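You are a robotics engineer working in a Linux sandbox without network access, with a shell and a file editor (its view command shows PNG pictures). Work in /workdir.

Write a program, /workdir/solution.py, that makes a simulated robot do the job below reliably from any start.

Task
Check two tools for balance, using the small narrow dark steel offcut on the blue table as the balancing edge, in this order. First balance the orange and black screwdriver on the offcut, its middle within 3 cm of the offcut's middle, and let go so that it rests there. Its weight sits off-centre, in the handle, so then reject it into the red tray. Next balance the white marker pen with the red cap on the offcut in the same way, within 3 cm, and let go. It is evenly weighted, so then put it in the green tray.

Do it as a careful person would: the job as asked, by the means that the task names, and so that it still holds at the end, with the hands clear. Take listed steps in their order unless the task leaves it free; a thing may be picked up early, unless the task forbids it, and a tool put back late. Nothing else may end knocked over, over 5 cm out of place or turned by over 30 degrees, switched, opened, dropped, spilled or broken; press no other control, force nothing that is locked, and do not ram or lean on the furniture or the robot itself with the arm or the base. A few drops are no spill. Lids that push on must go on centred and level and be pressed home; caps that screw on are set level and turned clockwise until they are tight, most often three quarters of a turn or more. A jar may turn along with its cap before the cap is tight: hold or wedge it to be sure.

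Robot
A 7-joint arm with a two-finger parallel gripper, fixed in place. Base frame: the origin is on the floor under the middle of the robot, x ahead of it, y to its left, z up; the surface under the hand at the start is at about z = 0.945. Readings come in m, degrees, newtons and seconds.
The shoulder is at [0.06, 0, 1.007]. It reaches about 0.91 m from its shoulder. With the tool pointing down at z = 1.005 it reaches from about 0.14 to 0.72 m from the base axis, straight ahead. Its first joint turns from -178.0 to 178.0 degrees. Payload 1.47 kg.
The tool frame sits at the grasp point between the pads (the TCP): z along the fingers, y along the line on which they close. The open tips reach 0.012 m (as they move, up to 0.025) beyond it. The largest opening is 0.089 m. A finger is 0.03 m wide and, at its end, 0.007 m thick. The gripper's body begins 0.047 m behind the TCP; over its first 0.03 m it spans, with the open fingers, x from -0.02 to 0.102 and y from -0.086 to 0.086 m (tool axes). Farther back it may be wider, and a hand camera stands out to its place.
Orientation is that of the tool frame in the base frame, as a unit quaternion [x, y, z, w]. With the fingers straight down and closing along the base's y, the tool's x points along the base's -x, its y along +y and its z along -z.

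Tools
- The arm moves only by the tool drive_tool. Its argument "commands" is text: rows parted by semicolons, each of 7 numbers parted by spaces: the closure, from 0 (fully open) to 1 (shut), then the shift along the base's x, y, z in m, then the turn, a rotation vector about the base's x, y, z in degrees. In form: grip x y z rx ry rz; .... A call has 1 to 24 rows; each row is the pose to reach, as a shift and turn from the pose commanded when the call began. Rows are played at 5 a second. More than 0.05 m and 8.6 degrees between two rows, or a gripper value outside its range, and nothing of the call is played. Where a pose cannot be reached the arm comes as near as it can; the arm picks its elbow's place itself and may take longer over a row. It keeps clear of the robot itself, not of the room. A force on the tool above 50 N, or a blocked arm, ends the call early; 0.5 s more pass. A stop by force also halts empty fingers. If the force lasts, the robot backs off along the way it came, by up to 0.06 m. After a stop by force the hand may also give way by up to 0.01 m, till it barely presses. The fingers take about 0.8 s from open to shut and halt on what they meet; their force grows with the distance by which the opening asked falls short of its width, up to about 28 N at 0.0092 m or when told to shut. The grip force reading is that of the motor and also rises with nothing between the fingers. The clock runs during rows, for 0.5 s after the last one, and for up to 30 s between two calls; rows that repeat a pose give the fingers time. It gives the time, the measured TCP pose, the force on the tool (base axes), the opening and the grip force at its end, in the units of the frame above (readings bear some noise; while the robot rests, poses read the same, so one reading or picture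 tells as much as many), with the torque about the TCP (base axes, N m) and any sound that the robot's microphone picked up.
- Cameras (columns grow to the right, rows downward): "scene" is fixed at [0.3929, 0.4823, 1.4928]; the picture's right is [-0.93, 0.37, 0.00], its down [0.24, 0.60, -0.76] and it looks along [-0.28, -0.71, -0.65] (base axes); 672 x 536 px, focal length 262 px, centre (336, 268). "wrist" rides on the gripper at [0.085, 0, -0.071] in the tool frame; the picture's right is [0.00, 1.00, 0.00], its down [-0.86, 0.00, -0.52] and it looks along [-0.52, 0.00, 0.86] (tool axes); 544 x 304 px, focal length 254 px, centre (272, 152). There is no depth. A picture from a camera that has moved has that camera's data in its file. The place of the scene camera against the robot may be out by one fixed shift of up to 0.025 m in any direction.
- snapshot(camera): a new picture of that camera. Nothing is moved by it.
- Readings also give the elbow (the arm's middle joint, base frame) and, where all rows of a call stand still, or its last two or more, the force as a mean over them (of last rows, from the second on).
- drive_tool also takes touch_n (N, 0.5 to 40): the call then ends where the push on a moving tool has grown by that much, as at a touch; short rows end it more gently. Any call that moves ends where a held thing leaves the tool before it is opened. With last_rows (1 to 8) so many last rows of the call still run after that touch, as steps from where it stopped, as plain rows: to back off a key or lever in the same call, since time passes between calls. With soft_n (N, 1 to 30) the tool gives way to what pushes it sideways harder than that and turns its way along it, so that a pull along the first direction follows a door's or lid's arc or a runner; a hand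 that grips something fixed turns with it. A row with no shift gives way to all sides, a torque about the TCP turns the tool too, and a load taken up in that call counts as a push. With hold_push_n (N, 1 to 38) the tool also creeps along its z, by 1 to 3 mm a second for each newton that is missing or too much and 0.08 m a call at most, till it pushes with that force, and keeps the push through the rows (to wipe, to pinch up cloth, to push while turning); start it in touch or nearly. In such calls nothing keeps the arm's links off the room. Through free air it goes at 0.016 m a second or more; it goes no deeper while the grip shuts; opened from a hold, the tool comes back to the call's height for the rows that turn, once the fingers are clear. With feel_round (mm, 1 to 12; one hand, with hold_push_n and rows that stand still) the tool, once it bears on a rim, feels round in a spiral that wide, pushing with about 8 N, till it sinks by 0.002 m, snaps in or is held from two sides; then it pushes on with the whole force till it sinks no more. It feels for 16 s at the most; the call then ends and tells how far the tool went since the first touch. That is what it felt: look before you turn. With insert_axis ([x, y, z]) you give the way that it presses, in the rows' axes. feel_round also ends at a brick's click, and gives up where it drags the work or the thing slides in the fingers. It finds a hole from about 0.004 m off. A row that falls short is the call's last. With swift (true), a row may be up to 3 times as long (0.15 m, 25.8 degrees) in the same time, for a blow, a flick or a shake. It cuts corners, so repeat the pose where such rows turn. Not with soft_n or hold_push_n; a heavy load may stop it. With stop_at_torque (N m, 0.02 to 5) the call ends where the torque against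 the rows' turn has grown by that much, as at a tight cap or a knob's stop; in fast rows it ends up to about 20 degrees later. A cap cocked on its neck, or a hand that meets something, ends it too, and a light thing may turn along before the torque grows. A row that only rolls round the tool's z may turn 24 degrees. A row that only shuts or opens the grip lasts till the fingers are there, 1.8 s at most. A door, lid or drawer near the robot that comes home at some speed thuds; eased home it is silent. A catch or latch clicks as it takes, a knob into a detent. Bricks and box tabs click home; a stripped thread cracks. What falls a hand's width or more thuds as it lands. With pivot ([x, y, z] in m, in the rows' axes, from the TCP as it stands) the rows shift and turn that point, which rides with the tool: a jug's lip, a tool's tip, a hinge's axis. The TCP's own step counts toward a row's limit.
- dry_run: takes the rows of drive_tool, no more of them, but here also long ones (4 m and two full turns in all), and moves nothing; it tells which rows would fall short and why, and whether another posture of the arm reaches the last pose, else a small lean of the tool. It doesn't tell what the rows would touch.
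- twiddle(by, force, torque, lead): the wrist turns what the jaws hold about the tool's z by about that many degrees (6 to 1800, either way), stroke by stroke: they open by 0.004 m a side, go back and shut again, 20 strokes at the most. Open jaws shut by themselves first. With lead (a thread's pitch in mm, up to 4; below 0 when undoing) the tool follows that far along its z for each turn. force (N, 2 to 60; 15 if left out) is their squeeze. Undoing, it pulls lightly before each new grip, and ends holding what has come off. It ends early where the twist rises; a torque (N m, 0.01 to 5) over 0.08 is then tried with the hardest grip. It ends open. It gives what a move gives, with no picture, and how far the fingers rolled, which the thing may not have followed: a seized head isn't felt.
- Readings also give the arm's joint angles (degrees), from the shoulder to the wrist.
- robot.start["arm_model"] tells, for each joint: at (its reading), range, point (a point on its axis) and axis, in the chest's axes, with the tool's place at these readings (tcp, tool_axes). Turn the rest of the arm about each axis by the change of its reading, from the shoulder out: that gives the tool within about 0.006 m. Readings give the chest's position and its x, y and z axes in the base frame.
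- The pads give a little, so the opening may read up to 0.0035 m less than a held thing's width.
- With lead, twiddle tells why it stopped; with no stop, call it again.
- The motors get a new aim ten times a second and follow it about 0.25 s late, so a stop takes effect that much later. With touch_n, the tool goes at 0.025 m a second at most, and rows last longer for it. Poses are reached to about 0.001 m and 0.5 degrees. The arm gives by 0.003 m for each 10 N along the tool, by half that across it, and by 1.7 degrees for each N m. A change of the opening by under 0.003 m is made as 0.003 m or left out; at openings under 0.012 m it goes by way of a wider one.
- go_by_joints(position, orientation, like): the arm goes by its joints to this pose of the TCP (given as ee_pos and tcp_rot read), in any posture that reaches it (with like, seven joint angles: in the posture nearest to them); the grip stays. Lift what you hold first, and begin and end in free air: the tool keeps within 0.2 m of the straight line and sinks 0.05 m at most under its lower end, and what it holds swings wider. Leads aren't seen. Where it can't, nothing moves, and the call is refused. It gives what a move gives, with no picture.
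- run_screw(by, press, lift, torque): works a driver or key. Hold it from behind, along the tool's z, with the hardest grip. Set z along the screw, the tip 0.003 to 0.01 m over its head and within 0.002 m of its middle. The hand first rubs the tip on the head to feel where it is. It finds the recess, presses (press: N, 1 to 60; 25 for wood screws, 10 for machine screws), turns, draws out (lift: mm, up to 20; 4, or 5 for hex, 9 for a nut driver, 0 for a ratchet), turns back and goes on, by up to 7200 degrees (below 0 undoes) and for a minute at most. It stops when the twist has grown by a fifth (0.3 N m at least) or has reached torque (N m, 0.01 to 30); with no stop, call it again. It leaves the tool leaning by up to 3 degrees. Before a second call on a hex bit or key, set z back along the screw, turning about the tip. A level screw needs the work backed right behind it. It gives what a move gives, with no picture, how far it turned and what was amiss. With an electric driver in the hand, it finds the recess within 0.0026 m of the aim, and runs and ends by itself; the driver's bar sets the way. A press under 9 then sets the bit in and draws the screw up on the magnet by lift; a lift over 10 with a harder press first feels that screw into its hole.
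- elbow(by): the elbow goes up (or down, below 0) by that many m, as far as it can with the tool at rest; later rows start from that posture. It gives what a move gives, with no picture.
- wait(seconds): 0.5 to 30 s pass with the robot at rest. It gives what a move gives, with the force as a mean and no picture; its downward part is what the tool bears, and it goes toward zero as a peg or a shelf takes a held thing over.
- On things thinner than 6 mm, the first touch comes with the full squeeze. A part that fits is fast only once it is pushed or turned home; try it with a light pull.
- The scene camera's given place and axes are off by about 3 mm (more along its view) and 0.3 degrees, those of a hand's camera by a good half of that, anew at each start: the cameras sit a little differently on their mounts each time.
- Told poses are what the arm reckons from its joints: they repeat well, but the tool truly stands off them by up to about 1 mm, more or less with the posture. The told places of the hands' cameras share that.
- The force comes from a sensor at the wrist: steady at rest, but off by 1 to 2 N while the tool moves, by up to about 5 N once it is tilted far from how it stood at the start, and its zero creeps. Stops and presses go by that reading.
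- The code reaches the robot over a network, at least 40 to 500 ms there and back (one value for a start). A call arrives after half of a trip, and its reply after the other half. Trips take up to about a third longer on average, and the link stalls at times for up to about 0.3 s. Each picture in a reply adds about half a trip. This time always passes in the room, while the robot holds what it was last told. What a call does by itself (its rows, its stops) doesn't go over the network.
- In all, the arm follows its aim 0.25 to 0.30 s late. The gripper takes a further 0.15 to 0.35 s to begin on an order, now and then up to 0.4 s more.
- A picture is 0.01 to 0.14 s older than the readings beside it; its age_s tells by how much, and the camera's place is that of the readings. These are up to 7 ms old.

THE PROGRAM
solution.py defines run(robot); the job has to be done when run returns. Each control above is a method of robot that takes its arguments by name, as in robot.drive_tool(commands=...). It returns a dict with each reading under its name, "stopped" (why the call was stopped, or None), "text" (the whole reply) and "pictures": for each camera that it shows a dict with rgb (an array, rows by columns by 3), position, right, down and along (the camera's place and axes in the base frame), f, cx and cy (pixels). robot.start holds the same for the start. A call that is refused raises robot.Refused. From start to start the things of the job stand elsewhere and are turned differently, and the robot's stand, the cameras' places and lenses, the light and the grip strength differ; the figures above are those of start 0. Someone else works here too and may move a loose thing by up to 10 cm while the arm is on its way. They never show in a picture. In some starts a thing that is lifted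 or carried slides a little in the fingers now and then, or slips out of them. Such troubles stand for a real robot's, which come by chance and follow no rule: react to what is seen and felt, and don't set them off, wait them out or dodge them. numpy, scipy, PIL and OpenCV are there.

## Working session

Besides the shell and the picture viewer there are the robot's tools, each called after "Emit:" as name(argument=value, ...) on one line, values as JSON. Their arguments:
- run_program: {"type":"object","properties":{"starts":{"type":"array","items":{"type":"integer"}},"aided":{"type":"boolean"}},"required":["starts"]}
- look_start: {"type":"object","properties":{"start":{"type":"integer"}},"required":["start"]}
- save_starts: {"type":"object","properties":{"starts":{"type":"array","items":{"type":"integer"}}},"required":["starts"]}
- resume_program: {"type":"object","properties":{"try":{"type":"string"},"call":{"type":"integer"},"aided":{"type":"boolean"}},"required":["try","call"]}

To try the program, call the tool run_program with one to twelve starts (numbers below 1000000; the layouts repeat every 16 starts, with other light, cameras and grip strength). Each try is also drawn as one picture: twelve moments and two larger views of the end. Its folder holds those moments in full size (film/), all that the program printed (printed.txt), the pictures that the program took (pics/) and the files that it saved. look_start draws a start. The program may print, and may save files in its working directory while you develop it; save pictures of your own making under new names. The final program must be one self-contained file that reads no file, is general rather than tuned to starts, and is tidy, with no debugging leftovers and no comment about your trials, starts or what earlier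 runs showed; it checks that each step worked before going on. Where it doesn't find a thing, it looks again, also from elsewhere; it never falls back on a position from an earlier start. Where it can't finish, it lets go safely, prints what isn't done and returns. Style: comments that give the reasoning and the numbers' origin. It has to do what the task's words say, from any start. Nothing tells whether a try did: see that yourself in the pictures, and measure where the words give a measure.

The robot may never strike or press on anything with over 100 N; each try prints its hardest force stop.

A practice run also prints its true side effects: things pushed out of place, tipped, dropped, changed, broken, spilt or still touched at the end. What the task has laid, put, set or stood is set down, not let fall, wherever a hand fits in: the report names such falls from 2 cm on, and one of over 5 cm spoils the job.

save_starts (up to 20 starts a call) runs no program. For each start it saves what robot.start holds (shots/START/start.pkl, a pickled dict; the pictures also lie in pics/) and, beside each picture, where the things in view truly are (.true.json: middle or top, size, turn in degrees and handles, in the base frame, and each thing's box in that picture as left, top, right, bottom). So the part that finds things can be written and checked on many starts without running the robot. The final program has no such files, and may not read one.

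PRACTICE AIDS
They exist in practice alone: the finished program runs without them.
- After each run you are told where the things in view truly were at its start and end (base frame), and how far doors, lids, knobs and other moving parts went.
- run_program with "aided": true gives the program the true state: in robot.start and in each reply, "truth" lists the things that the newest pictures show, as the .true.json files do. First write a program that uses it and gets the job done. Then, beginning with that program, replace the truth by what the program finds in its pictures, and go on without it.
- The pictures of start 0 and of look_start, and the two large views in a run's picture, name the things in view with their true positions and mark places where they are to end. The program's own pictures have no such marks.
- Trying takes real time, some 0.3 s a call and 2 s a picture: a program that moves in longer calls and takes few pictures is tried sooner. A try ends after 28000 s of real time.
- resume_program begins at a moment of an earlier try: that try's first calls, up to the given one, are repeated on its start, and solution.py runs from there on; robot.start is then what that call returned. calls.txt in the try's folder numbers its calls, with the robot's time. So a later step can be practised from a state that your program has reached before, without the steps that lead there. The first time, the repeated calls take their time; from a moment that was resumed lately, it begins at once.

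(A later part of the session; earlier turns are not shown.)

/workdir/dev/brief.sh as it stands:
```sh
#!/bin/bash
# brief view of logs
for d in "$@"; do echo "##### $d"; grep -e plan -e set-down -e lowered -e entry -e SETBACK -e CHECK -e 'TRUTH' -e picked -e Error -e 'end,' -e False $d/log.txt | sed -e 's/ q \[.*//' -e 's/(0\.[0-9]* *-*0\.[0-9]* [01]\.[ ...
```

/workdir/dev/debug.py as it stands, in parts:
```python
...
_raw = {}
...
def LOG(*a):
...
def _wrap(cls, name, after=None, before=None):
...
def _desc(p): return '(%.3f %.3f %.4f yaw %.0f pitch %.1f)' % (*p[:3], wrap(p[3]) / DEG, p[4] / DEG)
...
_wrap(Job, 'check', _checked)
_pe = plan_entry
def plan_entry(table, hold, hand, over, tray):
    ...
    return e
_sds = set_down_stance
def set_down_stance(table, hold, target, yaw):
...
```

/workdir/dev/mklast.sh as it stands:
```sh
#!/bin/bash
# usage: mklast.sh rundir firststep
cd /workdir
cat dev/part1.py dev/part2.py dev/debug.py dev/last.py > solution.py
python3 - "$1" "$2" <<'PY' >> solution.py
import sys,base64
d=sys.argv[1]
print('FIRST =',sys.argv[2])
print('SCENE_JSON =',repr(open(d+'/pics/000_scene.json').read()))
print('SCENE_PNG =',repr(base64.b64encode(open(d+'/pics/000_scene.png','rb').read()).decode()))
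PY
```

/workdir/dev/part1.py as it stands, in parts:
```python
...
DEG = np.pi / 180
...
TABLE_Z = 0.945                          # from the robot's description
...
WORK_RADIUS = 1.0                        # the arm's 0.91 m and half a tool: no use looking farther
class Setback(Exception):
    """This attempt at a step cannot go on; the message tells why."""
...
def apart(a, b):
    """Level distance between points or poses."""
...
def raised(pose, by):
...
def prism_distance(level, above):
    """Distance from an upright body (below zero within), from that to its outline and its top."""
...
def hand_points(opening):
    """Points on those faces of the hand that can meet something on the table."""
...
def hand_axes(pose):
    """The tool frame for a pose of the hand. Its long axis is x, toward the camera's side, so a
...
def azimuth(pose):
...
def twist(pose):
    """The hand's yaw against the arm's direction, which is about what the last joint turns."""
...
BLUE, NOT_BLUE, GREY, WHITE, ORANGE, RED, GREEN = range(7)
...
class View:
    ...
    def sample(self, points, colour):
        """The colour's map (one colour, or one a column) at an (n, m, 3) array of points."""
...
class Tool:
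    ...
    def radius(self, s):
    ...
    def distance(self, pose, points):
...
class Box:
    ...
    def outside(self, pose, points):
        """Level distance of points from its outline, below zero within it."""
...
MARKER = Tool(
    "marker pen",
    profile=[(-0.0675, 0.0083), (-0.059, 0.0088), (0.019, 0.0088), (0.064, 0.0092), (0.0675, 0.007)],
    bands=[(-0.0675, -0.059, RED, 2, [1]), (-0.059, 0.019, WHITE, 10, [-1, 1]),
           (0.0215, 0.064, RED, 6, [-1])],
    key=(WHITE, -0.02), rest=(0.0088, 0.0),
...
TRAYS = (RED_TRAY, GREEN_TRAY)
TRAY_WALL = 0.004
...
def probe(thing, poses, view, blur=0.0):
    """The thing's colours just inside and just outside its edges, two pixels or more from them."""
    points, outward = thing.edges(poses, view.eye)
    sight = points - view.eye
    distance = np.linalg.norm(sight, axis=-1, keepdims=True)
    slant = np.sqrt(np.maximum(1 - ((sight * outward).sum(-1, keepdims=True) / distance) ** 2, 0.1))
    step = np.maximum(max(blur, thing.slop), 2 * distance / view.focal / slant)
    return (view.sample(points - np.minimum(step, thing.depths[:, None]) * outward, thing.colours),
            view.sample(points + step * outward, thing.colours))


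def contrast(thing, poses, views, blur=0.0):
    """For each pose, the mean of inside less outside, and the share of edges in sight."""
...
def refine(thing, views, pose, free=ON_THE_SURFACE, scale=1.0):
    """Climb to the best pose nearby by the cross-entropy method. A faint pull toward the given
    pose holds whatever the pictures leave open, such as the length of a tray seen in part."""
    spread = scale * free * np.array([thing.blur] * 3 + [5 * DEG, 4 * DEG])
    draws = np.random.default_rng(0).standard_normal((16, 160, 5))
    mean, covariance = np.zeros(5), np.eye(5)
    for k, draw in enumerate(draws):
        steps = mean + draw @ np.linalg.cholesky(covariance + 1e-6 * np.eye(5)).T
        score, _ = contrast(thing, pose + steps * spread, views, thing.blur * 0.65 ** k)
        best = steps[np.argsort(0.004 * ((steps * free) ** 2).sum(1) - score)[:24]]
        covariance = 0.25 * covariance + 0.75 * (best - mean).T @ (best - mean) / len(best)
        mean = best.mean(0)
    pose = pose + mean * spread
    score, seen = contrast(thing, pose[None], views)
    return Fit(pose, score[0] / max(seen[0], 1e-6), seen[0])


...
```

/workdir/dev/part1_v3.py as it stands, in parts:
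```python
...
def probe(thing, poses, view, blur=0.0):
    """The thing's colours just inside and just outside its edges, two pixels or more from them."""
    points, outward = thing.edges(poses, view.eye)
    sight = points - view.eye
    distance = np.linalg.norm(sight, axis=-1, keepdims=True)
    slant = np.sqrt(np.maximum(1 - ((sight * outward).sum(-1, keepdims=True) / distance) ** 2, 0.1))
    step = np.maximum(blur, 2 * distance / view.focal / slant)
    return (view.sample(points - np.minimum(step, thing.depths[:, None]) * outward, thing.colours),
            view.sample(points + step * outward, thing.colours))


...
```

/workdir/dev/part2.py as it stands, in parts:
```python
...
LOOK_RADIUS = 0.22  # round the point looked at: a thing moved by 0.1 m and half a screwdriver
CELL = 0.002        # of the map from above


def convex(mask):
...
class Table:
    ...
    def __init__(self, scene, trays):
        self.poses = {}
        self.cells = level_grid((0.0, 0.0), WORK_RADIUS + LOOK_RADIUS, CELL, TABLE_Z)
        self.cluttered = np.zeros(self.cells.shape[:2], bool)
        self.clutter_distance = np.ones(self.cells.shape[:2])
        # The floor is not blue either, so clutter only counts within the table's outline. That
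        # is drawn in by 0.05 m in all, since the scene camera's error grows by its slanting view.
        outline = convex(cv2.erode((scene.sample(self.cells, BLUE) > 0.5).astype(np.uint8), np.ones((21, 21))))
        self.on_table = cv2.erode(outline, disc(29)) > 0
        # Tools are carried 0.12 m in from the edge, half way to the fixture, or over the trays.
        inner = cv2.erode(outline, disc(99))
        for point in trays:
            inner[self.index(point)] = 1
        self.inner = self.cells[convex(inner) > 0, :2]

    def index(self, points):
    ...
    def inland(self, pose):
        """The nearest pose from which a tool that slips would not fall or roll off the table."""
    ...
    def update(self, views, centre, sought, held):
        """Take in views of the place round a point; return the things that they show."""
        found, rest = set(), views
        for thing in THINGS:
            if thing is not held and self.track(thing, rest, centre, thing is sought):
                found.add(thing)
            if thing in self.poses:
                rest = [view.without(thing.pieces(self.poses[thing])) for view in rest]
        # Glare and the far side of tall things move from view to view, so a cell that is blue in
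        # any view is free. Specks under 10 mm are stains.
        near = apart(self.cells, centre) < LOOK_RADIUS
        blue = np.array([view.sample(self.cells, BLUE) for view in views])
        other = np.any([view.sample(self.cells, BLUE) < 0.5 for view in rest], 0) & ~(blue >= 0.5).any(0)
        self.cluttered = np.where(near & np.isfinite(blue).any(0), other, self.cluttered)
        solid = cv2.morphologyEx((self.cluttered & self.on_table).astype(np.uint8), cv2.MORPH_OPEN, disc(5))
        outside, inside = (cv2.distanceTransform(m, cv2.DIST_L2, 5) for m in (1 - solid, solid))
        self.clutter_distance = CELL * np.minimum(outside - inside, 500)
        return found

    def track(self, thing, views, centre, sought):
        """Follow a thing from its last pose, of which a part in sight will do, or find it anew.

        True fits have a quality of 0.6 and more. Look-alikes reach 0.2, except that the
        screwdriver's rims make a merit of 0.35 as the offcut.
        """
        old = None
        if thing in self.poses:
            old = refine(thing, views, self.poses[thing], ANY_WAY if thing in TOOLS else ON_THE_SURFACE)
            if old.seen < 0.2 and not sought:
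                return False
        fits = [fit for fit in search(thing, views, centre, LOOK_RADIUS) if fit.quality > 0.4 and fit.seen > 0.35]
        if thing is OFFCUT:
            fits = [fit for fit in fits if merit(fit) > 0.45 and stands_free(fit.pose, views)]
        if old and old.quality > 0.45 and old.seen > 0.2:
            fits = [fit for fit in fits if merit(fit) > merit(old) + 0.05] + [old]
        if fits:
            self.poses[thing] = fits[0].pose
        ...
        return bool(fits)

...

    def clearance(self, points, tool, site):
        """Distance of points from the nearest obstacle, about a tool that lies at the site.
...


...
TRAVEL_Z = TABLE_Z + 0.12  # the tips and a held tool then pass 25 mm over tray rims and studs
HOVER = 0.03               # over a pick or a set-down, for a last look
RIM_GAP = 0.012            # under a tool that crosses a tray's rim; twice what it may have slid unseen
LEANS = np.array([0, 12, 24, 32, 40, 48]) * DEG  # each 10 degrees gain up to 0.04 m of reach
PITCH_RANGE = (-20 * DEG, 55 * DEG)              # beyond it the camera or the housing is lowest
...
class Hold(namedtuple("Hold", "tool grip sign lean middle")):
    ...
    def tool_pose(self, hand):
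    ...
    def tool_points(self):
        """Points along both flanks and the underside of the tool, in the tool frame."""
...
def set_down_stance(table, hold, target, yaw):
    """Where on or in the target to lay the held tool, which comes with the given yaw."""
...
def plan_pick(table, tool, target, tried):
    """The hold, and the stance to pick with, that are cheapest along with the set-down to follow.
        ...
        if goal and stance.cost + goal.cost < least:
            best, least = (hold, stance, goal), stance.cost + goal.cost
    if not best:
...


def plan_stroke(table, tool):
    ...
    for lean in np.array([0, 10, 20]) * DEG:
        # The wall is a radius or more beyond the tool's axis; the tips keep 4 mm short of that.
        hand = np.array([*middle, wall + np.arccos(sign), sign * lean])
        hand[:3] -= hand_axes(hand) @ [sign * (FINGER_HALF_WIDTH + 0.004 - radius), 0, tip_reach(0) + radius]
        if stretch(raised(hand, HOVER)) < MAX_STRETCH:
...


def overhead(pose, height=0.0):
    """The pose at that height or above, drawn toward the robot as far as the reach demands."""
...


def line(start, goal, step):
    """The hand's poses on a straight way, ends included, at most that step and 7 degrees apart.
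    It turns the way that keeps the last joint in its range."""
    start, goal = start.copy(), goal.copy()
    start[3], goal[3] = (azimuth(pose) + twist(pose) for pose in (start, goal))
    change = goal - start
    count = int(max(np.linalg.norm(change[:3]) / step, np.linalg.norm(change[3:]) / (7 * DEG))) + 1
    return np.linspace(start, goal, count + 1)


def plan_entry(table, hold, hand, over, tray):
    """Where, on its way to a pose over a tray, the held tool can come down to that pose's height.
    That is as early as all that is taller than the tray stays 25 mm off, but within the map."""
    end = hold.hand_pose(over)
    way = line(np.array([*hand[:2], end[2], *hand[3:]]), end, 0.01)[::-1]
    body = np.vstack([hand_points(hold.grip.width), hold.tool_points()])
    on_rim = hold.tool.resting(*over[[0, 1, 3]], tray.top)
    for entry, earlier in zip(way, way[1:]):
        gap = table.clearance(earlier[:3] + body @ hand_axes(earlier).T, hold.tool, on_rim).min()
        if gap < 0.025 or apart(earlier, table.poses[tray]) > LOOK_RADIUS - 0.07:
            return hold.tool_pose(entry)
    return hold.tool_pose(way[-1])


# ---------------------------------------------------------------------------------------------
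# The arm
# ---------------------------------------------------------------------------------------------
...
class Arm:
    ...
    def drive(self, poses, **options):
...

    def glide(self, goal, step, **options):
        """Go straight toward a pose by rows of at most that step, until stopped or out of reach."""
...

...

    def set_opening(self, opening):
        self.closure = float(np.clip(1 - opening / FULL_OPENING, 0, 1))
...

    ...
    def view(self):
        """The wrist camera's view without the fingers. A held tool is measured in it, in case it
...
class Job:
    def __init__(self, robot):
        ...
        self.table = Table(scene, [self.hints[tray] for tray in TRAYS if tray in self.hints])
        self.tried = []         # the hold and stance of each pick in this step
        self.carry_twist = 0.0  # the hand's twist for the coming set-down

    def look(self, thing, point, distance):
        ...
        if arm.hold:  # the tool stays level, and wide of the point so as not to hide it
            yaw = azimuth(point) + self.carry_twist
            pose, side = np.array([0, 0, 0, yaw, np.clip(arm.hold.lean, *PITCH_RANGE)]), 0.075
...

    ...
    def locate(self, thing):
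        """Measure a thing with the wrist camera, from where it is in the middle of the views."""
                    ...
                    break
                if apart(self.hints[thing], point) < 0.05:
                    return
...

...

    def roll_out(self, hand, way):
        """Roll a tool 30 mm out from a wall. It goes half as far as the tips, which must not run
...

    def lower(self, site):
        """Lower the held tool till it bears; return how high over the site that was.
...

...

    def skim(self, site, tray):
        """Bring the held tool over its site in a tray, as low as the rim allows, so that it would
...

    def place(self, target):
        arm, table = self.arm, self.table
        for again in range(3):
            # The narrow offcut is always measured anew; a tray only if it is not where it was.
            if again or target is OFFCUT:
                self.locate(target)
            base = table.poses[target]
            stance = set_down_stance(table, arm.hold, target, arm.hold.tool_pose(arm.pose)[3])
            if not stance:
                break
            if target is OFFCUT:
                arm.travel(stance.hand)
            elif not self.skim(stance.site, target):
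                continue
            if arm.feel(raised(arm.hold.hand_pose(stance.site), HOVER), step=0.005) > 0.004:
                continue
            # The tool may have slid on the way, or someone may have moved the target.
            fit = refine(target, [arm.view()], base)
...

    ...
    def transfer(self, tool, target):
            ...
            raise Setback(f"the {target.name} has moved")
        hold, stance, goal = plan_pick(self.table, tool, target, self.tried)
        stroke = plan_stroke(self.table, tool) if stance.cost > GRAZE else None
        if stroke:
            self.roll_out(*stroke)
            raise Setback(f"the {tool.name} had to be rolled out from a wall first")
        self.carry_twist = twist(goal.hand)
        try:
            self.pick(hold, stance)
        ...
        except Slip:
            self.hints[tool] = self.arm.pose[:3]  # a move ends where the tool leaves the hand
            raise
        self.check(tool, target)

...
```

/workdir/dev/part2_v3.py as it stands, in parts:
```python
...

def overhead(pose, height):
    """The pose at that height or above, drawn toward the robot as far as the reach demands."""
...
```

```bash
cd /workdir; cat $(ls -d runs/*_start20 | tail -1)/log.txt | cut -c1-170 | grep -v ' look '
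```

```text
[  1 215.1] === transfer marker pen -> offcut
[  7 221.2] located red tray (0.244 -0.319 0.9750 yaw 131 pitch 0.0) err along -6.0 lat 6.9 z 0.0 yaw -0.2 (tilt 0.0)
[ 11 227.9] located green tray (0.564 -0.604 0.9650 yaw 155 pitch 0.0) err along 1.1 lat 0.1 z 0.0 yaw 2.1 (tilt 0.0)
[ 15 235.6] located offcut (0.460 -0.015 0.9500 yaw 96 pitch 0.0) err along 2.7 lat 0.4 z 0.0 yaw -0.3 (tilt 0.0)
[ 19 241.2] located marker pen (0.672 -0.095 0.9542 yaw -135 pitch 0.8) err along -3.2 lat -0.6 z 0.2 yaw -0.3 (tilt 18.0)
[ 19 241.2] PUSH (0.664 -0.087 0.9869 yaw -45 pitch 0.0) [-0.703  0.711 -0.     0.     0.   ]
[ 23 255.1]   stop: stopped in row 13: the force on the tool changed by as much as was ask z 0.9861 F [-0.1, 0.4, 0.0]
[ 25 256.4]    at (0.665 -0.086 0.9861 yaw -45 pitch 0.1) F [-0.2, 0.2, 1.7] marker [0.67, -0.098, 0.954] 18
[ 27 258.3]    at (0.661 -0.083 0.9864 yaw -45 pitch 0.0) F [-0.7, 0.3, 4.1] marker [0.668, -0.096, 0.954] 1
[ 29 260.3]    at (0.660 -0.083 0.9959 yaw -45 pitch -0.3) F [-0.2, 0.3, -0.1] marker [0.668, -0.096, 0.954] 0
[ 31 265.4]   stop: stopped in row 13: the force on the tool changed by as much as was ask z 0.9864 F [-0.4, -0.2, 0.2]
[ 33 266.6]    at (0.664 -0.087 0.9863 yaw -46 pitch 0.4) F [-0.3, 0.1, 1.9] marker [0.667, -0.096, 0.954] 0
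[ 35 269.1]    at (0.657 -0.081 0.9867 yaw -45 pitch 0.1) F [-0.4, 0.1, 4.1] marker [0.664, -0.093, 0.953] 33
[ 37 271.2]    at (0.657 -0.080 0.9965 yaw -45 pitch -0.0) F [-0.3, 0.3, -0.3] marker [0.664, -0.092, 0.953] 36
[ 39 276.7]   stop: stopped in row 14: the force on the tool changed by as much as was ask z 0.9863 F [-0.5, 0.2, 0.5]
[ 41 278.0]    at (0.664 -0.087 0.9863 yaw -46 pitch 0.6) F [-0.7, 0.2, 2.1] marker [0.664, -0.092, 0.953] 36
[ 43 281.1]    at (0.652 -0.074 0.9880 yaw -46 pitch 0.2) F [1.0, 0.6, 5.9] marker [0.658, -0.086, 0.954] 92
[ 45 283.2]    at (0.651 -0.075 0.9963 yaw -46 pitch -0.2) F [-0.3, 0.0, -0.2] marker [0.668, -0.099, 0.954] 18
[ 47 288.9]   stop: stopped in row 14: the force on the tool changed by as much as was ask z 0.9864 F [-0.2, 0.3, 0.5]
[ 49 290.1]    at (0.664 -0.087 0.9864 yaw -46 pitch -0.0) F [-0.4, 0.0, 2.0] marker [0.668, -0.099, 0.954] 18
[ 51 294.6]    at (0.643 -0.066 0.9845 yaw -46 pitch 0.2) F [-0.3, 0.1, 0.2] marker [0.662, -0.093, 0.953] 36
[ 53 296.7]    at (0.643 -0.065 0.9962 yaw -46 pitch 0.4) F [-0.4, 0.2, 0.1] marker [0.662, -0.093, 0.953] 36
[ 53 296.7] SETBACK the marker pen had to be rolled out from a wall first
[ 55 300.8] === transfer marker pen -> offcut
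[ 61 308.4] located offcut (0.460 -0.015 0.9500 yaw 95 pitch 0.0) err along 2.7 lat 0.3 z 0.0 yaw -0.8 (tilt 0.0)
[ 65 313.6] located marker pen (0.665 -0.090 0.9532 yaw -136 pitch -0.1) err along -3.8 lat -0.0 z 0.2 yaw 0.1 (tilt 36.0)
[ 65 313.6] PUSH (0.657 -0.082 0.9869 yaw -46 pitch 0.0) [-0.695  0.719 -0.     0.     0.   ]
[ 69 326.8]   stop: stopped in row 14: the force on the tool changed by as much as was ask z 0.9865 F [-0.1, 0.2, 0.7]
[ 71 328.0]    at (0.657 -0.082 0.9864 yaw -46 pitch 0.3) F [0.0, 0.0, 2.2] marker [0.662, -0.092, 0.953] 38
[ 73 329.9]    at (0.653 -0.078 0.9863 yaw -46 pitch 0.1) F [0.2, 0.3, 4.1] marker [0.661, -0.091, 0.953] 55
[ 75 332.0]    at (0.653 -0.079 0.9967 yaw -46 pitch -0.1) F [-0.2, 0.1, 0.0] marker [0.661, -0.091, 0.953] 54
[ 77 337.3]   stop: stopped in row 14: the force on the tool changed by as much as was ask z 0.9865 F [-0.3, 0.2, 0.8]
[ 79 338.5]    at (0.658 -0.083 0.9865 yaw -46 pitch 0.1) F [-0.5, 0.2, 2.0] marker [0.661, -0.091, 0.953] 54
[ 81 340.8]    at (0.651 -0.075 0.9882 yaw -46 pitch 0.0) F [-0.3, -0.3, 5.2] marker [0.658, -0.087, 0.954] 84
[ 83 342.9]    at (0.650 -0.075 0.9961 yaw -46 pitch -0.2) F [-0.1, 0.3, 0.1] marker [0.669, -0.1, 0.955] 33
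[ 85 348.4] SETBACK the marker pen had to be rolled out from a wall first
[ 87 352.3] === transfer marker pen -> green tray
[ 93 360.8] located green tray (0.564 -0.601 0.9650 yaw 155 pitch 0.0) err along 1.8 lat -2.0 z 0.0 yaw 1.7 (tilt 0.0)
[ 97 368.5] located marker pen (0.672 -0.097 0.9533 yaw -135 pitch 0.1) err along -3.7 lat 0.1 z -1.7 yaw 0.1 (tilt 33.0)
[ 97 368.5] PUSH (0.664 -0.090 0.9869 yaw -45 pitch 0.0) [-0.709  0.706 -0.     0.     0.   ]
[101 382.4]   stop: stopped in row 14: the force on the tool changed by as much as was ask z 0.9866 F [-0.5, 0.5, 0.8]
[103 383.6]    at (0.664 -0.089 0.9864 yaw -45 pitch -0.0) F [-0.3, 0.1, 1.8] marker [0.67, -0.1, 0.955] 36
[105 385.4]    at (0.661 -0.086 0.9865 yaw -44 pitch -0.2) F [-0.6, 0.5, 3.6] marker [0.668, -0.098, 0.954] 21
[107 387.5]    at (0.661 -0.086 0.9966 yaw -44 pitch -0.5) F [-0.6, 0.2, 0.1] marker [0.667, -0.098, 0.954] 18
[109 392.8]   stop: stopped in row 14: the force on the tool changed by as much as was ask z 0.9866 F [-0.5, 0.2, 0.5]
[111 394.1]    at (0.664 -0.089 0.9866 yaw -45 pitch 0.3) F [-0.4, 0.1, 2.3] marker [0.668, -0.098, 0.954] 18
[113 396.5]    at (0.657 -0.083 0.9863 yaw -45 pitch 0.4) F [-1.2, 0.0, 3.7] marker [0.664, -0.094, 0.954] 15
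[115 398.6]    at (0.657 -0.083 0.9972 yaw -45 pitch 0.3) F [-0.5, 0.4, 0.0] marker [0.664, -0.094, 0.954] 18
[117 403.8]   stop: stopped in row 13: the force on the tool changed by as much as was ask z 0.9865 F [-0.4, 0.2, 0.8]
[119 405.0]    at (0.664 -0.090 0.9864 yaw -45 pitch -0.4) F [-1.0, 0.0, 2.3] marker [0.664, -0.094, 0.953] 18
[121 408.3]    at (0.652 -0.077 0.9876 yaw -45 pitch 0.2) F [0.1, -1.0, 4.5] marker [0.658, -0.088, 0.954] 75
[123 410.4]    at (0.651 -0.076 0.9967 yaw -45 pitch -0.1) F [-0.3, 0.2, 0.0] marker [0.669, -0.1, 0.955] 36
[125 416.0]   stop: stopped in row 13: the force on the tool changed by as much as was ask z 0.9867 F [-0.5, 0.2, 0.4]
[127 417.2]    at (0.663 -0.090 0.9866 yaw -45 pitch 0.1) F [-0.6, -0.3, 2.1] marker [0.669, -0.1, 0.955] 36
[129 421.7]    at (0.642 -0.068 0.9851 yaw -45 pitch 0.1) F [-0.4, 0.4, 0.0] marker [0.663, -0.094, 0.954] 18
[131 423.8]    at (0.642 -0.068 0.9960 yaw -45 pitch -0.3) F [-0.3, 0.4, -0.2] marker [0.663, -0.094, 0.954] 18
[131 423.8] SETBACK the marker pen had to be rolled out from a wall first
[133 427.9] === transfer marker pen -> green tray
[139 436.8] located green tray (0.565 -0.598 0.9650 yaw 154 pitch 0.0) err along 3.1 lat -5.6 z 0.0 yaw 0.7 (tilt 0.0)
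[143 443.6] located marker pen (0.665 -0.092 0.9539 yaw -136 pitch 0.5) err along -3.5 lat 0.0 z -0.1 yaw -0.6 (tilt 18.0)
[143 443.6] PUSH (0.658 -0.084 0.9869 yaw -46 pitch 0.0) [-0.7    0.715 -0.     0.     0.   ]
[147 456.8]   stop: stopped in row 14: the force on the tool changed by as much as was ask z 0.9863 F [-0.4, 0.2, 0.6]
[149 458.0]    at (0.658 -0.083 0.9863 yaw -46 pitch 0.2) F [-0.2, 0.0, 1.8] marker [0.663, -0.094, 0.953] 18
[151 459.9]    at (0.654 -0.079 0.9862 yaw -46 pitch 0.2) F [-0.4, 0.6, 4.1] marker [0.661, -0.092, 0.953] 36
[153 461.9]    at (0.654 -0.080 0.9965 yaw -46 pitch -0.1) F [-0.4, 0.2, -0.3] marker [0.661, -0.092, 0.953] 36
[155 467.3]   stop: stopped in row 14: the force on the tool changed by as much as was ask z 0.9862 F [-0.3, -0.2, 0.5]
[157 468.6]    at (0.658 -0.084 0.9862 yaw -46 pitch 0.5) F [-0.6, -0.2, 1.8] marker [0.661, -0.092, 0.953] 36
[159 471.1]    at (0.652 -0.077 0.9869 yaw -46 pitch 0.6) F [1.0, -0.1, 4.8] marker [0.658, -0.089, 0.953] 68
[161 473.2]    at (0.650 -0.076 0.9960 yaw -46 pitch 0.3) F [-0.4, 0.1, -0.2] marker [0.669, -0.101, 0.955] 36
[163 478.7] SETBACK the marker pen had to be rolled out from a wall first
[167 485.8] end, cpu 17
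```

```bash
cd /workdir; grep -h 'located \(red\|green\)' runs/029_*/log.txt | sed -e 's/.*located \(\S*\) .*err along \(\S*\) lat \(\S*\).*/\1 \2 \3/' | sort | uniq | awk '{a=$2<0?-$2:$2; b=$3<0?-$3:$3; if(a>4||b>4) print}' | tr '\n' ';'
python3 - <<'EOF'
def rep(s,a,b):
    assert s.count(a)==1,(a,s.count(a)); return s.replace(a,b)
def between(s,a,b,new):
    i=s.index(a); j=s.index(b,i); return s[:i]+new+s[j:]
p=open('dev/part1.py').read()
p=rep(p,'''np.maximum(max(blur, thing.slop), 2 *''','''np.maximum(blur, 2 *''')
p=rep(p,'''    score, seen = contrast(thing, pose[None], views)
''','''    score, seen = contrast(thing, pose[None], views, thing.slop)
''')
open('dev/part1.py','w').write(p)

p=open('dev/part2.py').read()
p=rep(p,'''RIM_GAP = 0.012            # under a tool that crosses a tray's rim; twice what it may have slid unseen
''','')
p=rep(p,'''CELL = 0.002        # of the map from above
''','''CELL = 0.002        # of the map from above
PLATE_TOP, STUD_TOP = TABLE_Z + 0.026, TABLE_Z + 0.065  # of the clamping fixture on the table
''')
p=rep(p,'''        self.cluttered = np.zeros(self.cells.shape[:2], bool)
''','''        self.mapped = np.zeros(self.cells.shape[:2], bool)
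        self.cluttered = self.mapped.copy()
''')
p=rep(p,'''        near = apart(self.cells, centre) < LOOK_RADIUS
        blue = np.array([view.sample(self.cells, BLUE) for view in views])
        other = np.any([view.sample(self.cells, BLUE) < 0.5 for view in rest], 0) & ~(blue >= 0.5).any(0)
        self.cluttered = np.where(near & np.isfinite(blue).any(0), other, self.cluttered)
''','''        blue = np.array([view.sample(self.cells, BLUE) for view in views])
        other = np.any([view.sample(self.cells, BLUE) < 0.5 for view in rest], 0) & ~(blue >= 0.5).any(0)
        shown = np.isfinite(blue).any(0) & (apart(self.cells, centre) < LOOK_RADIUS)
        self.mapped |= shown
        self.cluttered[shown] = other[shown]
''')
p=rep(p,'''            if old.seen < 0.2 and not sought:
                return False
''','''            if old.seen < 0.2 and not sought:
                return False
            # A side glance is less exact than a look of its own, so it only tells of a real move.
            if apart(old.pose, centre) > CENTRED and apart(old.pose, self.poses[thing]) < 0.01:
                old = old._replace(pose=self.poses[thing])
''')
p=rep(p,'''CELL = 0.002        # of''','''CENTRED = 0.05      # so near to that point a thing is whole in both views, and seen from above
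CELL = 0.002        # of''')
p=rep(p,'''apart(self.hints[thing], point) < 0.05:''','''apart(self.hints[thing], point) < CENTRED:''')
p=between(p,'''    def clearance(self, points, tool, site):''','''

# -----''','''    def prisms(self, points, site=None):
        """Boxes and clutter as upright bodies: the points' level distance from each, and its top.
        Of a tray that has the site in it, the walls count instead."""
        clutter = self.clutter_distance[self.index(points)]
        # Clutter is taken to be like the fixture: a plate with studs 0.06 m in from its edge.
        yield clutter, PLATE_TOP
        yield clutter + 0.06, STUD_TOP
        for thing, pose in self.poses.items():
            if isinstance(thing, Box):
                level = thing.outside(pose, points)
                within = thing in TRAYS and site is not None and thing.outside(pose, site[:3]) < 0
                yield -level - TRAY_WALL if within else level, thing.top

    def clearance(self, points, tool, site):
        """Distance of points from the nearest obstacle, about a tool that lies at the site.
        What is no higher than the tool's underside is ground, not an obstacle."""
        underside = site[2] - tool.rest_height
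        distances = [prism_distance(level, points[..., 2] - top)
                     for level, top in self.prisms(points, site) if top > underside + 0.005]
        distances += [other.distance(self.poses[other], points)
                      for other in TOOLS if other is not tool and other in self.poses]
        return np.min([np.ones(points.shape[:-1]), *distances], 0)

    def skyline(self, points):
        """The height of the tallest thing within 25 mm of each point. Where no view has reached
        that may be a stud, and anywhere it may be the marker, which someone may have moved."""
        least = np.where(self.mapped[self.index(points)], TABLE_Z + 2 * MARKER.rest_height, STUD_TOP)
        return np.max([least, *(top * (level < 0.025) for level, top in self.prisms(points))], 0)
''')
p=rep(p,'''            best, least = (hold, stance, goal), stance.cost + goal.cost''','''            best, least = (hold, stance), stance.cost + goal.cost''')
p=between(p,'''def line(start, goal, step):''','''

# -----''','''def line(start, goal, step):
    """The hand's poses after the start on a straight way, at most that step and 7 degrees apart.
    It turns the way that keeps the last joint in its range."""
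    start, goal = start.copy(), goal.copy()
    start[3], goal[3] = (azimuth(pose) + twist(pose) for pose in (start, goal))
    change = goal - start
    count = int(max(np.linalg.norm(change[:3]) / step, np.linalg.norm(change[3:]) / (7 * DEG))) + 1
    return np.linspace(start, goal, count + 1)[1:]


def plan_carry(table, hold, start, goal):
    """The loaded hand's way to a goal, or to as near over it as is clear. It bends inland and
    runs as low as it can, since a tool that falls a hand's width may bounce off the table."""
    straight = line(start, goal, CARRY_STEP)
    bend = table.inland(straight[len(straight) // 2])
    way = np.vstack([start, line(start, bend, CARRY_STEP), line(bend, goal, CARRY_STEP)])
    body = np.vstack([hand_points(hold.grip.width), hold.tool_points()])
    points = way[:, None, :3] + body @ hand_axes(way).transpose(0, 2, 1)
    leeway = hold.sag + hold.tool.profile[-1, 0] * np.sin(10 * DEG)  # any hold may swing that far
    needed = way[:, 2] + np.maximum(table.skyline(points) + leeway - points[..., 2], 0).max(1)
    # It is up a row early and stays up a row longer, with ramps of 15 mm a row.
    rows = np.arange(len(way))
    heights = (needed - 0.015 * np.maximum(np.abs(rows - rows[:, None]) - 1, 0)).max(1)
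    way = [overhead(pose, height) for pose, height in zip(way, heights)]
    return np.vstack([line(start, way[0], 0.012), *way[1:]])
''')
p=rep(p,'''LEANS = ''','''CARRY_STEP = 0.02          # a row; at 0.1 m/s a tool that slips is not thrown far
LEANS = ''')
p=between(p,'''    def glide(self, goal, step, **options):''','''    def set_opening(''','''    def glide(self, path, **options):
        """Pass through poses until stopped or out of reach; return how far from the last it ends."""
        for part in np.array_split(path, (len(path) + 23) // 24):
            self.drive(part, **options)
            if self.reading["stopped"] or np.linalg.norm(self.pose[:3] - part[-1, :3]) > 0.004:
                break
        return np.linalg.norm(self.pose[:3] - path[-1, :3])

    def follow(self, path):
        """Go through free air."""
        if self.glide(path) > 0.006:
            raise Setback(f"the arm fell short ({self.reading['stopped']})")

    def move(self, goal, step):
        self.follow(line(self.pose, goal, step))

    def travel(self, goal=None):
        """Rise clear of all on the table, then go to a pose at that height or above."""
        height = TRAVEL_Z + (self.hold.sag if self.hold else 0.0)
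        if self.pose[2] < height - 0.005:
            self.move(overhead(self.pose, height), step=0.008 if self.hold else 0.02)
        if goal is not None:
            self.move(overhead(goal, height), step=CARRY_STEP if self.hold else 0.035)

    def feel(self, goal, step):
        """Go toward a pose until something is touched; return how far short of it that was.
        The force reading wanders by up to 2 N in motion, and a stop comes 0.3 s late."""
        return self.glide(line(self.pose, goal, step), touch_n=2.5)

''')
p=rep(p,'''        self.tried = []         # the hold and stance of each pick in this step
        self.carry_twist = 0.0  # the hand's twist for the coming set-down
''','''        self.tried = []  # the hold and stance of each pick in this step
''')
p=rep(p,'''azimuth(point) + self.carry_twist''','''azimuth(point) + twist(arm.pose)''')
p=between(p,'''    def roll_out(self, hand, way):''','''    def lower(''','''    def roll_out(self, tool, hand, way):
        """Roll a tool out from a wall till a finger fits between. It goes half as far as the tips,
        which must not run off its top, so a stroke uses a share of their reach over it. The shares
        vary: the marker falls back from its clip unless one stroke takes it all the way over."""
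        arm, places = self.arm, []
        arm.travel(hand)
        arm.set_opening(0.0)
        for share in (0.6, 0.8, 0.8, 0.8, 0.5, 0.6, 0.85, 0.85, 0.75, 0.45, 0.85, 0.85):
            if arm.feel(raised(hand, 0.012), step=0.005) > 0.004:
                return  # on the wall's top
            places += [fit.pose @ way for fit in search(tool, [arm.view()], hand, 0.08)[:1]]
            if not places or places[-1] - places[0] > 0.025:
                return
            if not 0.001 < arm.feel(raised(hand, -0.004), step=0.0012) < 0.009:
                return  # on the wall's top, or beside the tool
            reach = tool.radius(tool.balance_at) - WALL_GAP + max(0.0, places[-1] - places[0])
            pressed = raised(arm.pose, -0.001)  # 1 mm past the touch they press with 3 N
            arm.move(pressed, step=0.001)
            arm.move(pressed + 2 * share * reach * way, step=0.002)
            arm.move(raised(arm.pose, 0.012), step=0.004)

''')
p=rep(p,'''        # The wall is a radius or more beyond the tool's axis; the tips keep 4 mm short of that.
''','''        # The wall is a radius or more beyond the tool's axis.
''')
p=rep(p,'''FINGER_HALF_WIDTH + 0.004 - radius''','''FINGER_HALF_WIDTH + WALL_GAP - radius''')
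p=rep(p,'''LEANS = ''','''WALL_GAP = 0.004           # between the fingertips and a wall: twice the camera's usual error
LEANS = ''')
p=rep(p,'''self.roll_out(*stroke)''','''self.roll_out(tool, *stroke)''')
p=between(p,'''    def skim(self, site, tray):''','''            # The tool may have slid on the way''','''    def place(self, target):
        arm, table = self.arm, self.table
        for again in range(3):
            if again:
                self.locate(target)
            base = table.poses[target]
            stance = set_down_stance(table, arm.hold, target, arm.hold.tool_pose(arm.pose)[3])
            if not stance:
                break
            hover = raised(stance.hand, HOVER)
            arm.follow(plan_carry(table, arm.hold, arm.pose, hover))
            if arm.feel(hover, step=0.005) > 0.004:
                continue
''')
p=rep(p,'''        hold, stance, goal = plan_pick(''','''        hold, stance = plan_pick(''')
p=rep(p,'''        self.carry_twist = twist(goal.hand)
''','')
p=rep(p,'''            self.hints[tool] = self.arm.pose[:3]  # a move ends where the tool leaves the hand
''','''            self.hints[tool] = self.arm.pose[:3]  # a move ends where the tool leaves the hand
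            self.tried.pop()  # any grip may slip, so this is no reason to take a worse one
''')
p=rep(p,'''def overhead(pose, height=0.0):''','''def overhead(pose, height):''')
open('dev/part2.py','w').write(p)

p=open('dev/debug.py').read()
p=between(p,'_pe = plan_entry','_sds = set_down_stance','''_pc = plan_carry
def plan_carry(table, hold, start, goal):
    w = _pc(table, hold, start, goal)
    low = (w[:, None, :3] + hold.tool_points() @ hand_axes(w).transpose(0, 2, 1))[..., 2].min(1) - TABLE_Z
    LOG('carry', ' '.join('%.0f' % (1e3 * z) for z in low))
    return w
''')
open('dev/debug.py','w').write(p)
EOF
sed -i 's/-e entry/-e carry/' dev/brief.sh
dev/mklast.sh runs/029_start20 2; cat >> solution.py <<'EOF'
ATTEMPTS = 4
_wrap(Job, 'roll_out', before=lambda s, t, p, q: LOG('PUSH', _desc(p), q))
def _mv(s, r, goal, step):
    if not s.hold and s.pose[2] < 1.01 and step == 0.002:
        s.robot.snapshot(camera='wrist'); LOG('   at', _desc(s.pose), 'F', s.reading['force'], 'marker', _raw[MARKER]['centre'], _raw[MARKER].get('tilt'))
_wrap(Arm, 'move', _mv)
_se = search
def search(thing, views, centre=(0.0, 0.0), radius=WORK_RADIUS):
    f = _se(thing, views, centre, radius)
    if radius == 0.08: LOG('   sees', [(_desc(x.pose), round(x.quality, 2), round(x.seen, 2)) for x in f[:2]], _raw[thing]['centre'], _raw[thing].get('tilt'))
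    return f
EOF
```

```text
red -1.2 5.1;red -4.8 5.8;red -5.3 6.9;red -6.6 -3.0;red -8.6 1.0;red 2.4 -5.7;red 4.4 0.5;
```

Emit:
resume_program(try="029_start20", call=116, aided=true)

```text
start 20: the program ran to its end; ended at 535 s after 197 calls; force stops 0; side effects: none; picture: runs/031_start20/film.png
truly, at the start (base frame, m): cross screwdriver middle [0.725, 0.211, 0.96], turned -135.0 degrees; steel offcut middle [0.461, -0.018, 0.95], turned 95.0 degrees; red scrap tray middle [0.243, -0.328, 0.975], turned -49.0 degrees; marker pen middle [0.658, -0.08, 0.954], turned -135.0 degrees; green finished work tray middle [0.565, -0.604, 0.965], turned 153.0 degrees; flange nut middle [0.634, -0.322, 0.99], turned -135.0 degrees; flange nut middle [0.704, -0.393, 0.99], turned -135.0 degrees; clamp bar middle [0.767, -0.189, 0.978], turned -135.0 degrees; steel coupon middle [0.775, -0.198, 0.971], turned -135.0 degrees
truly, at the end (base frame, m): cross screwdriver middle [0.241, -0.317, 0.964], turned 161.0 degrees; steel offcut middle [0.461, -0.018, 0.95], turned 96.0 degrees; red scrap tray middle [0.243, -0.328, 0.975], turned -49.0 degrees; marker pen middle [0.538, -0.587, 0.959], turned 143.0 degrees; green finished work tray middle [0.565, -0.604, 0.965], turned 153.0 degrees; flange nut middle [0.634, -0.322, 0.99], turned -135.0 degrees; flange nut middle [0.704, -0.393, 0.99], turned -135.0 degrees; clamp bar middle [0.767, -0.189, 0.978], turned -135.0 degrees; steel clamping fixture middle [0.802, -0.225, 0.976], turned -135.0 degrees; steel coupon middle [0.828, -0.251, 0.971], turned -135.0 degrees
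marker pen to offcut: the marker pen had to be rolled out from a wall first
marker pen to offcut: the marker pen had to be rolled out from a wall first
marker pen to offcut: the marker pen had to be rolled out from a wall first
marker pen to offcut: the marker pen had to be rolled out from a wall first
```

```bash
cd /workdir; cat $(ls -d runs/*_start20 | tail -1)/log.txt | cut -c1-190 | grep -v -e ' look ' -e 'stop:' -e TRUE
```

```text
[  1 215.3] === transfer marker pen -> offcut
[  7 221.5] located red tray (0.245 -0.326 0.9750 yaw 131 pitch 0.0) err along 0.0 lat 2.4 z 0.0 yaw -0.2 (tilt 0.0)
[ 11 228.0] located green tray (0.567 -0.603 0.9650 yaw 153 pitch 0.0) err along -1.1 lat -1.8 z 0.0 yaw 0.4 (tilt 0.0)
[ 15 236.1] located offcut (0.460 -0.015 0.9500 yaw 96 pitch 0.0) err along 2.6 lat 0.5 z 0.0 yaw -0.3 (tilt 0.0)
[ 19 242.4] located marker pen (0.672 -0.095 0.9537 yaw -135 pitch 0.4) err along -3.3 lat -0.6 z -0.3 yaw -0.2 (tilt 18.0)
[ 19 242.4] PUSH (0.664 -0.087 0.9869 yaw -45 pitch 0.0) [-0.704  0.71  -0.     0.     0.   ]
[ 23 252.5]    sees [] [0.67, -0.098, 0.954] 18
[ 23 252.5] SETBACK the marker pen had to be rolled out from a wall first
[ 25 256.8] === transfer marker pen -> offcut
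[ 31 264.3] located offcut (0.461 -0.016 0.9500 yaw 95 pitch 0.0) err along 2.5 lat 0.2 z 0.0 yaw -0.7 (tilt 0.0)
[ 35 269.6] located marker pen (0.672 -0.095 0.9540 yaw -135 pitch 1.0) err along -3.2 lat -0.5 z 0.0 yaw -0.2 (tilt 18.0)
[ 35 269.6] PUSH (0.664 -0.087 0.9869 yaw -45 pitch 0.0) [-0.704  0.71  -0.     0.     0.   ]
[ 39 278.9]    sees [] [0.67, -0.098, 0.954] 18
[ 39 278.9] SETBACK the marker pen had to be rolled out from a wall first
[ 41 283.1] === transfer marker pen -> offcut
[ 47 290.5] located offcut (0.460 -0.015 0.9500 yaw 96 pitch 0.0) err along 2.6 lat 0.4 z 0.0 yaw -0.2 (tilt 0.0)
[ 51 295.7] located marker pen (0.672 -0.095 0.9539 yaw -135 pitch 0.8) err along -3.3 lat -0.4 z -0.1 yaw -0.2 (tilt 18.0)
[ 51 295.7] PUSH (0.664 -0.087 0.9869 yaw -45 pitch 0.0) [-0.705  0.71  -0.     0.     0.   ]
[ 55 305.2]    sees [('(0.666 -0.090 0.9538 yaw -134 pitch 0.0)', np.float64(0.41), np.float64(0.87))] [0.67, -0.098, 0.954] 18
[ 59 312.1]    at (0.660 -0.084 0.9865 yaw -45 pitch -0.2) F [-0.6, -0.3, 3.9] marker [0.668, -0.096, 0.954] 0
[ 62 315.4]    sees [('(0.666 -0.090 0.9538 yaw -135 pitch 0.0)', np.float64(0.41), np.float64(0.87))] [0.668, -0.096, 0.954] 0
[ 66 322.5]    at (0.659 -0.083 0.9866 yaw -45 pitch 0.2) F [-0.1, -0.1, 4.0] marker [0.665, -0.093, 0.953] 24
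[ 69 325.9]    sees [('(0.667 -0.091 0.9538 yaw -136 pitch 0.0)', np.float64(0.59), np.float64(0.87))] [0.664, -0.092, 0.953] 36
[ 73 332.8]    at (0.659 -0.083 0.9867 yaw -45 pitch 0.4) F [1.0, -0.3, 4.1] marker [0.662, -0.09, 0.953] 60
[ 76 336.2]    sees [('(0.667 -0.091 0.9538 yaw -136 pitch 0.0)', np.float64(0.58), np.float64(0.87))] [0.664, -0.092, 0.953] 36
[ 80 343.4]    at (0.660 -0.082 0.9865 yaw -45 pitch 0.6) F [-0.4, -1.4, 5.0] marker [0.662, -0.09, 0.953] 60
[ 83 346.8]    sees [('(0.667 -0.090 0.9538 yaw -135 pitch 0.0)', np.float64(0.41), np.float64(0.87))] [0.67, -0.098, 0.954] 18
[ 87 353.7]    at (0.661 -0.084 0.9865 yaw -45 pitch 0.0) F [-0.8, 0.0, 3.6] marker [0.669, -0.096, 0.954] 4
[ 90 357.1]    sees [('(0.667 -0.090 0.9538 yaw -135 pitch 0.0)', np.float64(0.41), np.float64(0.87))] [0.668, -0.096, 0.954] 0
[ 94 364.1]    at (0.659 -0.083 0.9867 yaw -45 pitch -0.3) F [-0.2, -0.2, 3.8] marker [0.666, -0.094, 0.953] 22
[ 97 367.4]    sees [('(0.670 -0.093 0.9538 yaw -135 pitch 0.0)', np.float64(0.45), np.float64(0.9))] [0.666, -0.094, 0.954] 18
[101 374.6]    at (0.659 -0.082 0.9863 yaw -45 pitch 0.2) F [-0.2, 0.0, 4.1] marker [0.663, -0.091, 0.953] 46
[104 377.9]    sees [('(0.666 -0.089 0.9538 yaw -136 pitch 0.0)', np.float64(0.57), np.float64(0.85))] [0.663, -0.09, 0.953] 54
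[108 385.4]    at (0.657 -0.080 0.9880 yaw -45 pitch -0.0) F [-0.1, 0.7, 5.1] marker [0.659, -0.087, 0.954] 88
[111 389.0]    sees [('(0.666 -0.090 0.9538 yaw -134 pitch 0.0)', np.float64(0.42), np.float64(0.87))] [0.67, -0.098, 0.954] 18
[115 395.9]    at (0.659 -0.081 0.9862 yaw -45 pitch 0.4) F [-0.5, 0.7, 3.6] marker [0.667, -0.095, 0.954] 9
[118 399.1]    sees [('(0.669 -0.093 0.9538 yaw -135 pitch 0.0)', np.float64(0.45), np.float64(0.9))] [0.666, -0.094, 0.954] 18
[122 405.9]    at (0.662 -0.085 0.9865 yaw -45 pitch 0.1) F [-1.2, -0.4, 4.3] marker [0.665, -0.093, 0.953] 30
[125 409.0]    sees [('(0.667 -0.091 0.9538 yaw -136 pitch 0.0)', np.float64(0.61), np.float64(0.87))] [0.664, -0.092, 0.953] 36
[129 416.2]    at (0.659 -0.082 0.9868 yaw -45 pitch 0.2) F [1.0, -0.1, 3.8] marker [0.662, -0.09, 0.953] 60
[132 419.8]    sees [] [0.669, -0.098, 0.954] 18
[136 426.8]    at (0.658 -0.081 0.9862 yaw -45 pitch 0.1) F [-0.5, 0.5, 3.6] marker [0.666, -0.095, 0.954] 9
[137 428.8] SETBACK the marker pen had to be rolled out from a wall first
[139 432.5] === transfer marker pen -> offcut
[145 440.7] located offcut (0.461 -0.015 0.9500 yaw 96 pitch 0.0) err along 2.7 lat 0.1 z 0.0 yaw -0.3 (tilt 0.0)
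[149 445.9] located marker pen (0.668 -0.092 0.9538 yaw -135 pitch 0.8) err along -3.4 lat 0.2 z -0.2 yaw -0.4 (tilt 18.0)
[149 445.9] PUSH (0.660 -0.084 0.9869 yaw -45 pitch 0.0) [-0.702  0.712 -0.     0.     0.   ]
[153 456.0]    sees [] [0.65, 0.002, 0.955] 72
[153 456.0] SETBACK the marker pen had to be rolled out from a wall first
[155 460.1] === transfer marker pen -> green tray
[161 468.8] located green tray (0.567 -0.603 0.9650 yaw 153 pitch 0.0) err along -1.2 lat -2.0 z 0.0 yaw 0.2 (tilt 0.0)
[169 480.8] located marker pen (0.652 0.005 0.9534 yaw -147 pitch 0.0) err along -2.7 lat -1.3 z -1.6 yaw 0.3 (tilt 72.0)
[169 480.8] plan grip 0.000 sign -1 lean 32 cost 1.2 open 0.0360 (0.649 0.003 0.9774 yaw 33 pitch 32.0) gap 52.9
[178 496.3]   held: middle [-10.339   0.     21.362] lean 32.0 open 0.0168 err along -2.5 lat 0.7 z -1.3 yaw -0.5 (tilt 67.0)
[178 496.3] picked; opening 0.0168 force 27.5 q [ -8   6   4 113  31  39 -58]
[178 496.3] set-down cost 0.5 open 0.0360 rel -10 off 30.0 gap 28.3
[178 496.3] carry 30 30 30 30 37 37 46 61 76 76 76 76 76 76 77 77 77 77 77 77 77 77 68 53 52 52 52 52 52 52 52 52
[182 507.3]   held: middle [-10.339   0.     21.362] lean 32.0 open 0.0168 err along -2.5 lat 0.3 z 3.0 yaw 1.1 (tilt 70.0)
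[185 513.5] lowered: 4.2 mm high (0.540 -0.589 0.9578 yaw 143 pitch 0.0) q [-40  39 -20  73  31  42 -33]
[194 527.3] located marker pen (0.540 -0.586 0.9579 yaw 143 pitch 0.5) err along -1.5 lat -2.0 z -1.1 yaw 0.4 (tilt 72.0)
[194 527.3] CHECK ok marker pen green tray est off 31.8 true off 31.9 z 0.9590 tilt 72.0
[197 534.8] end, cpu 23
```

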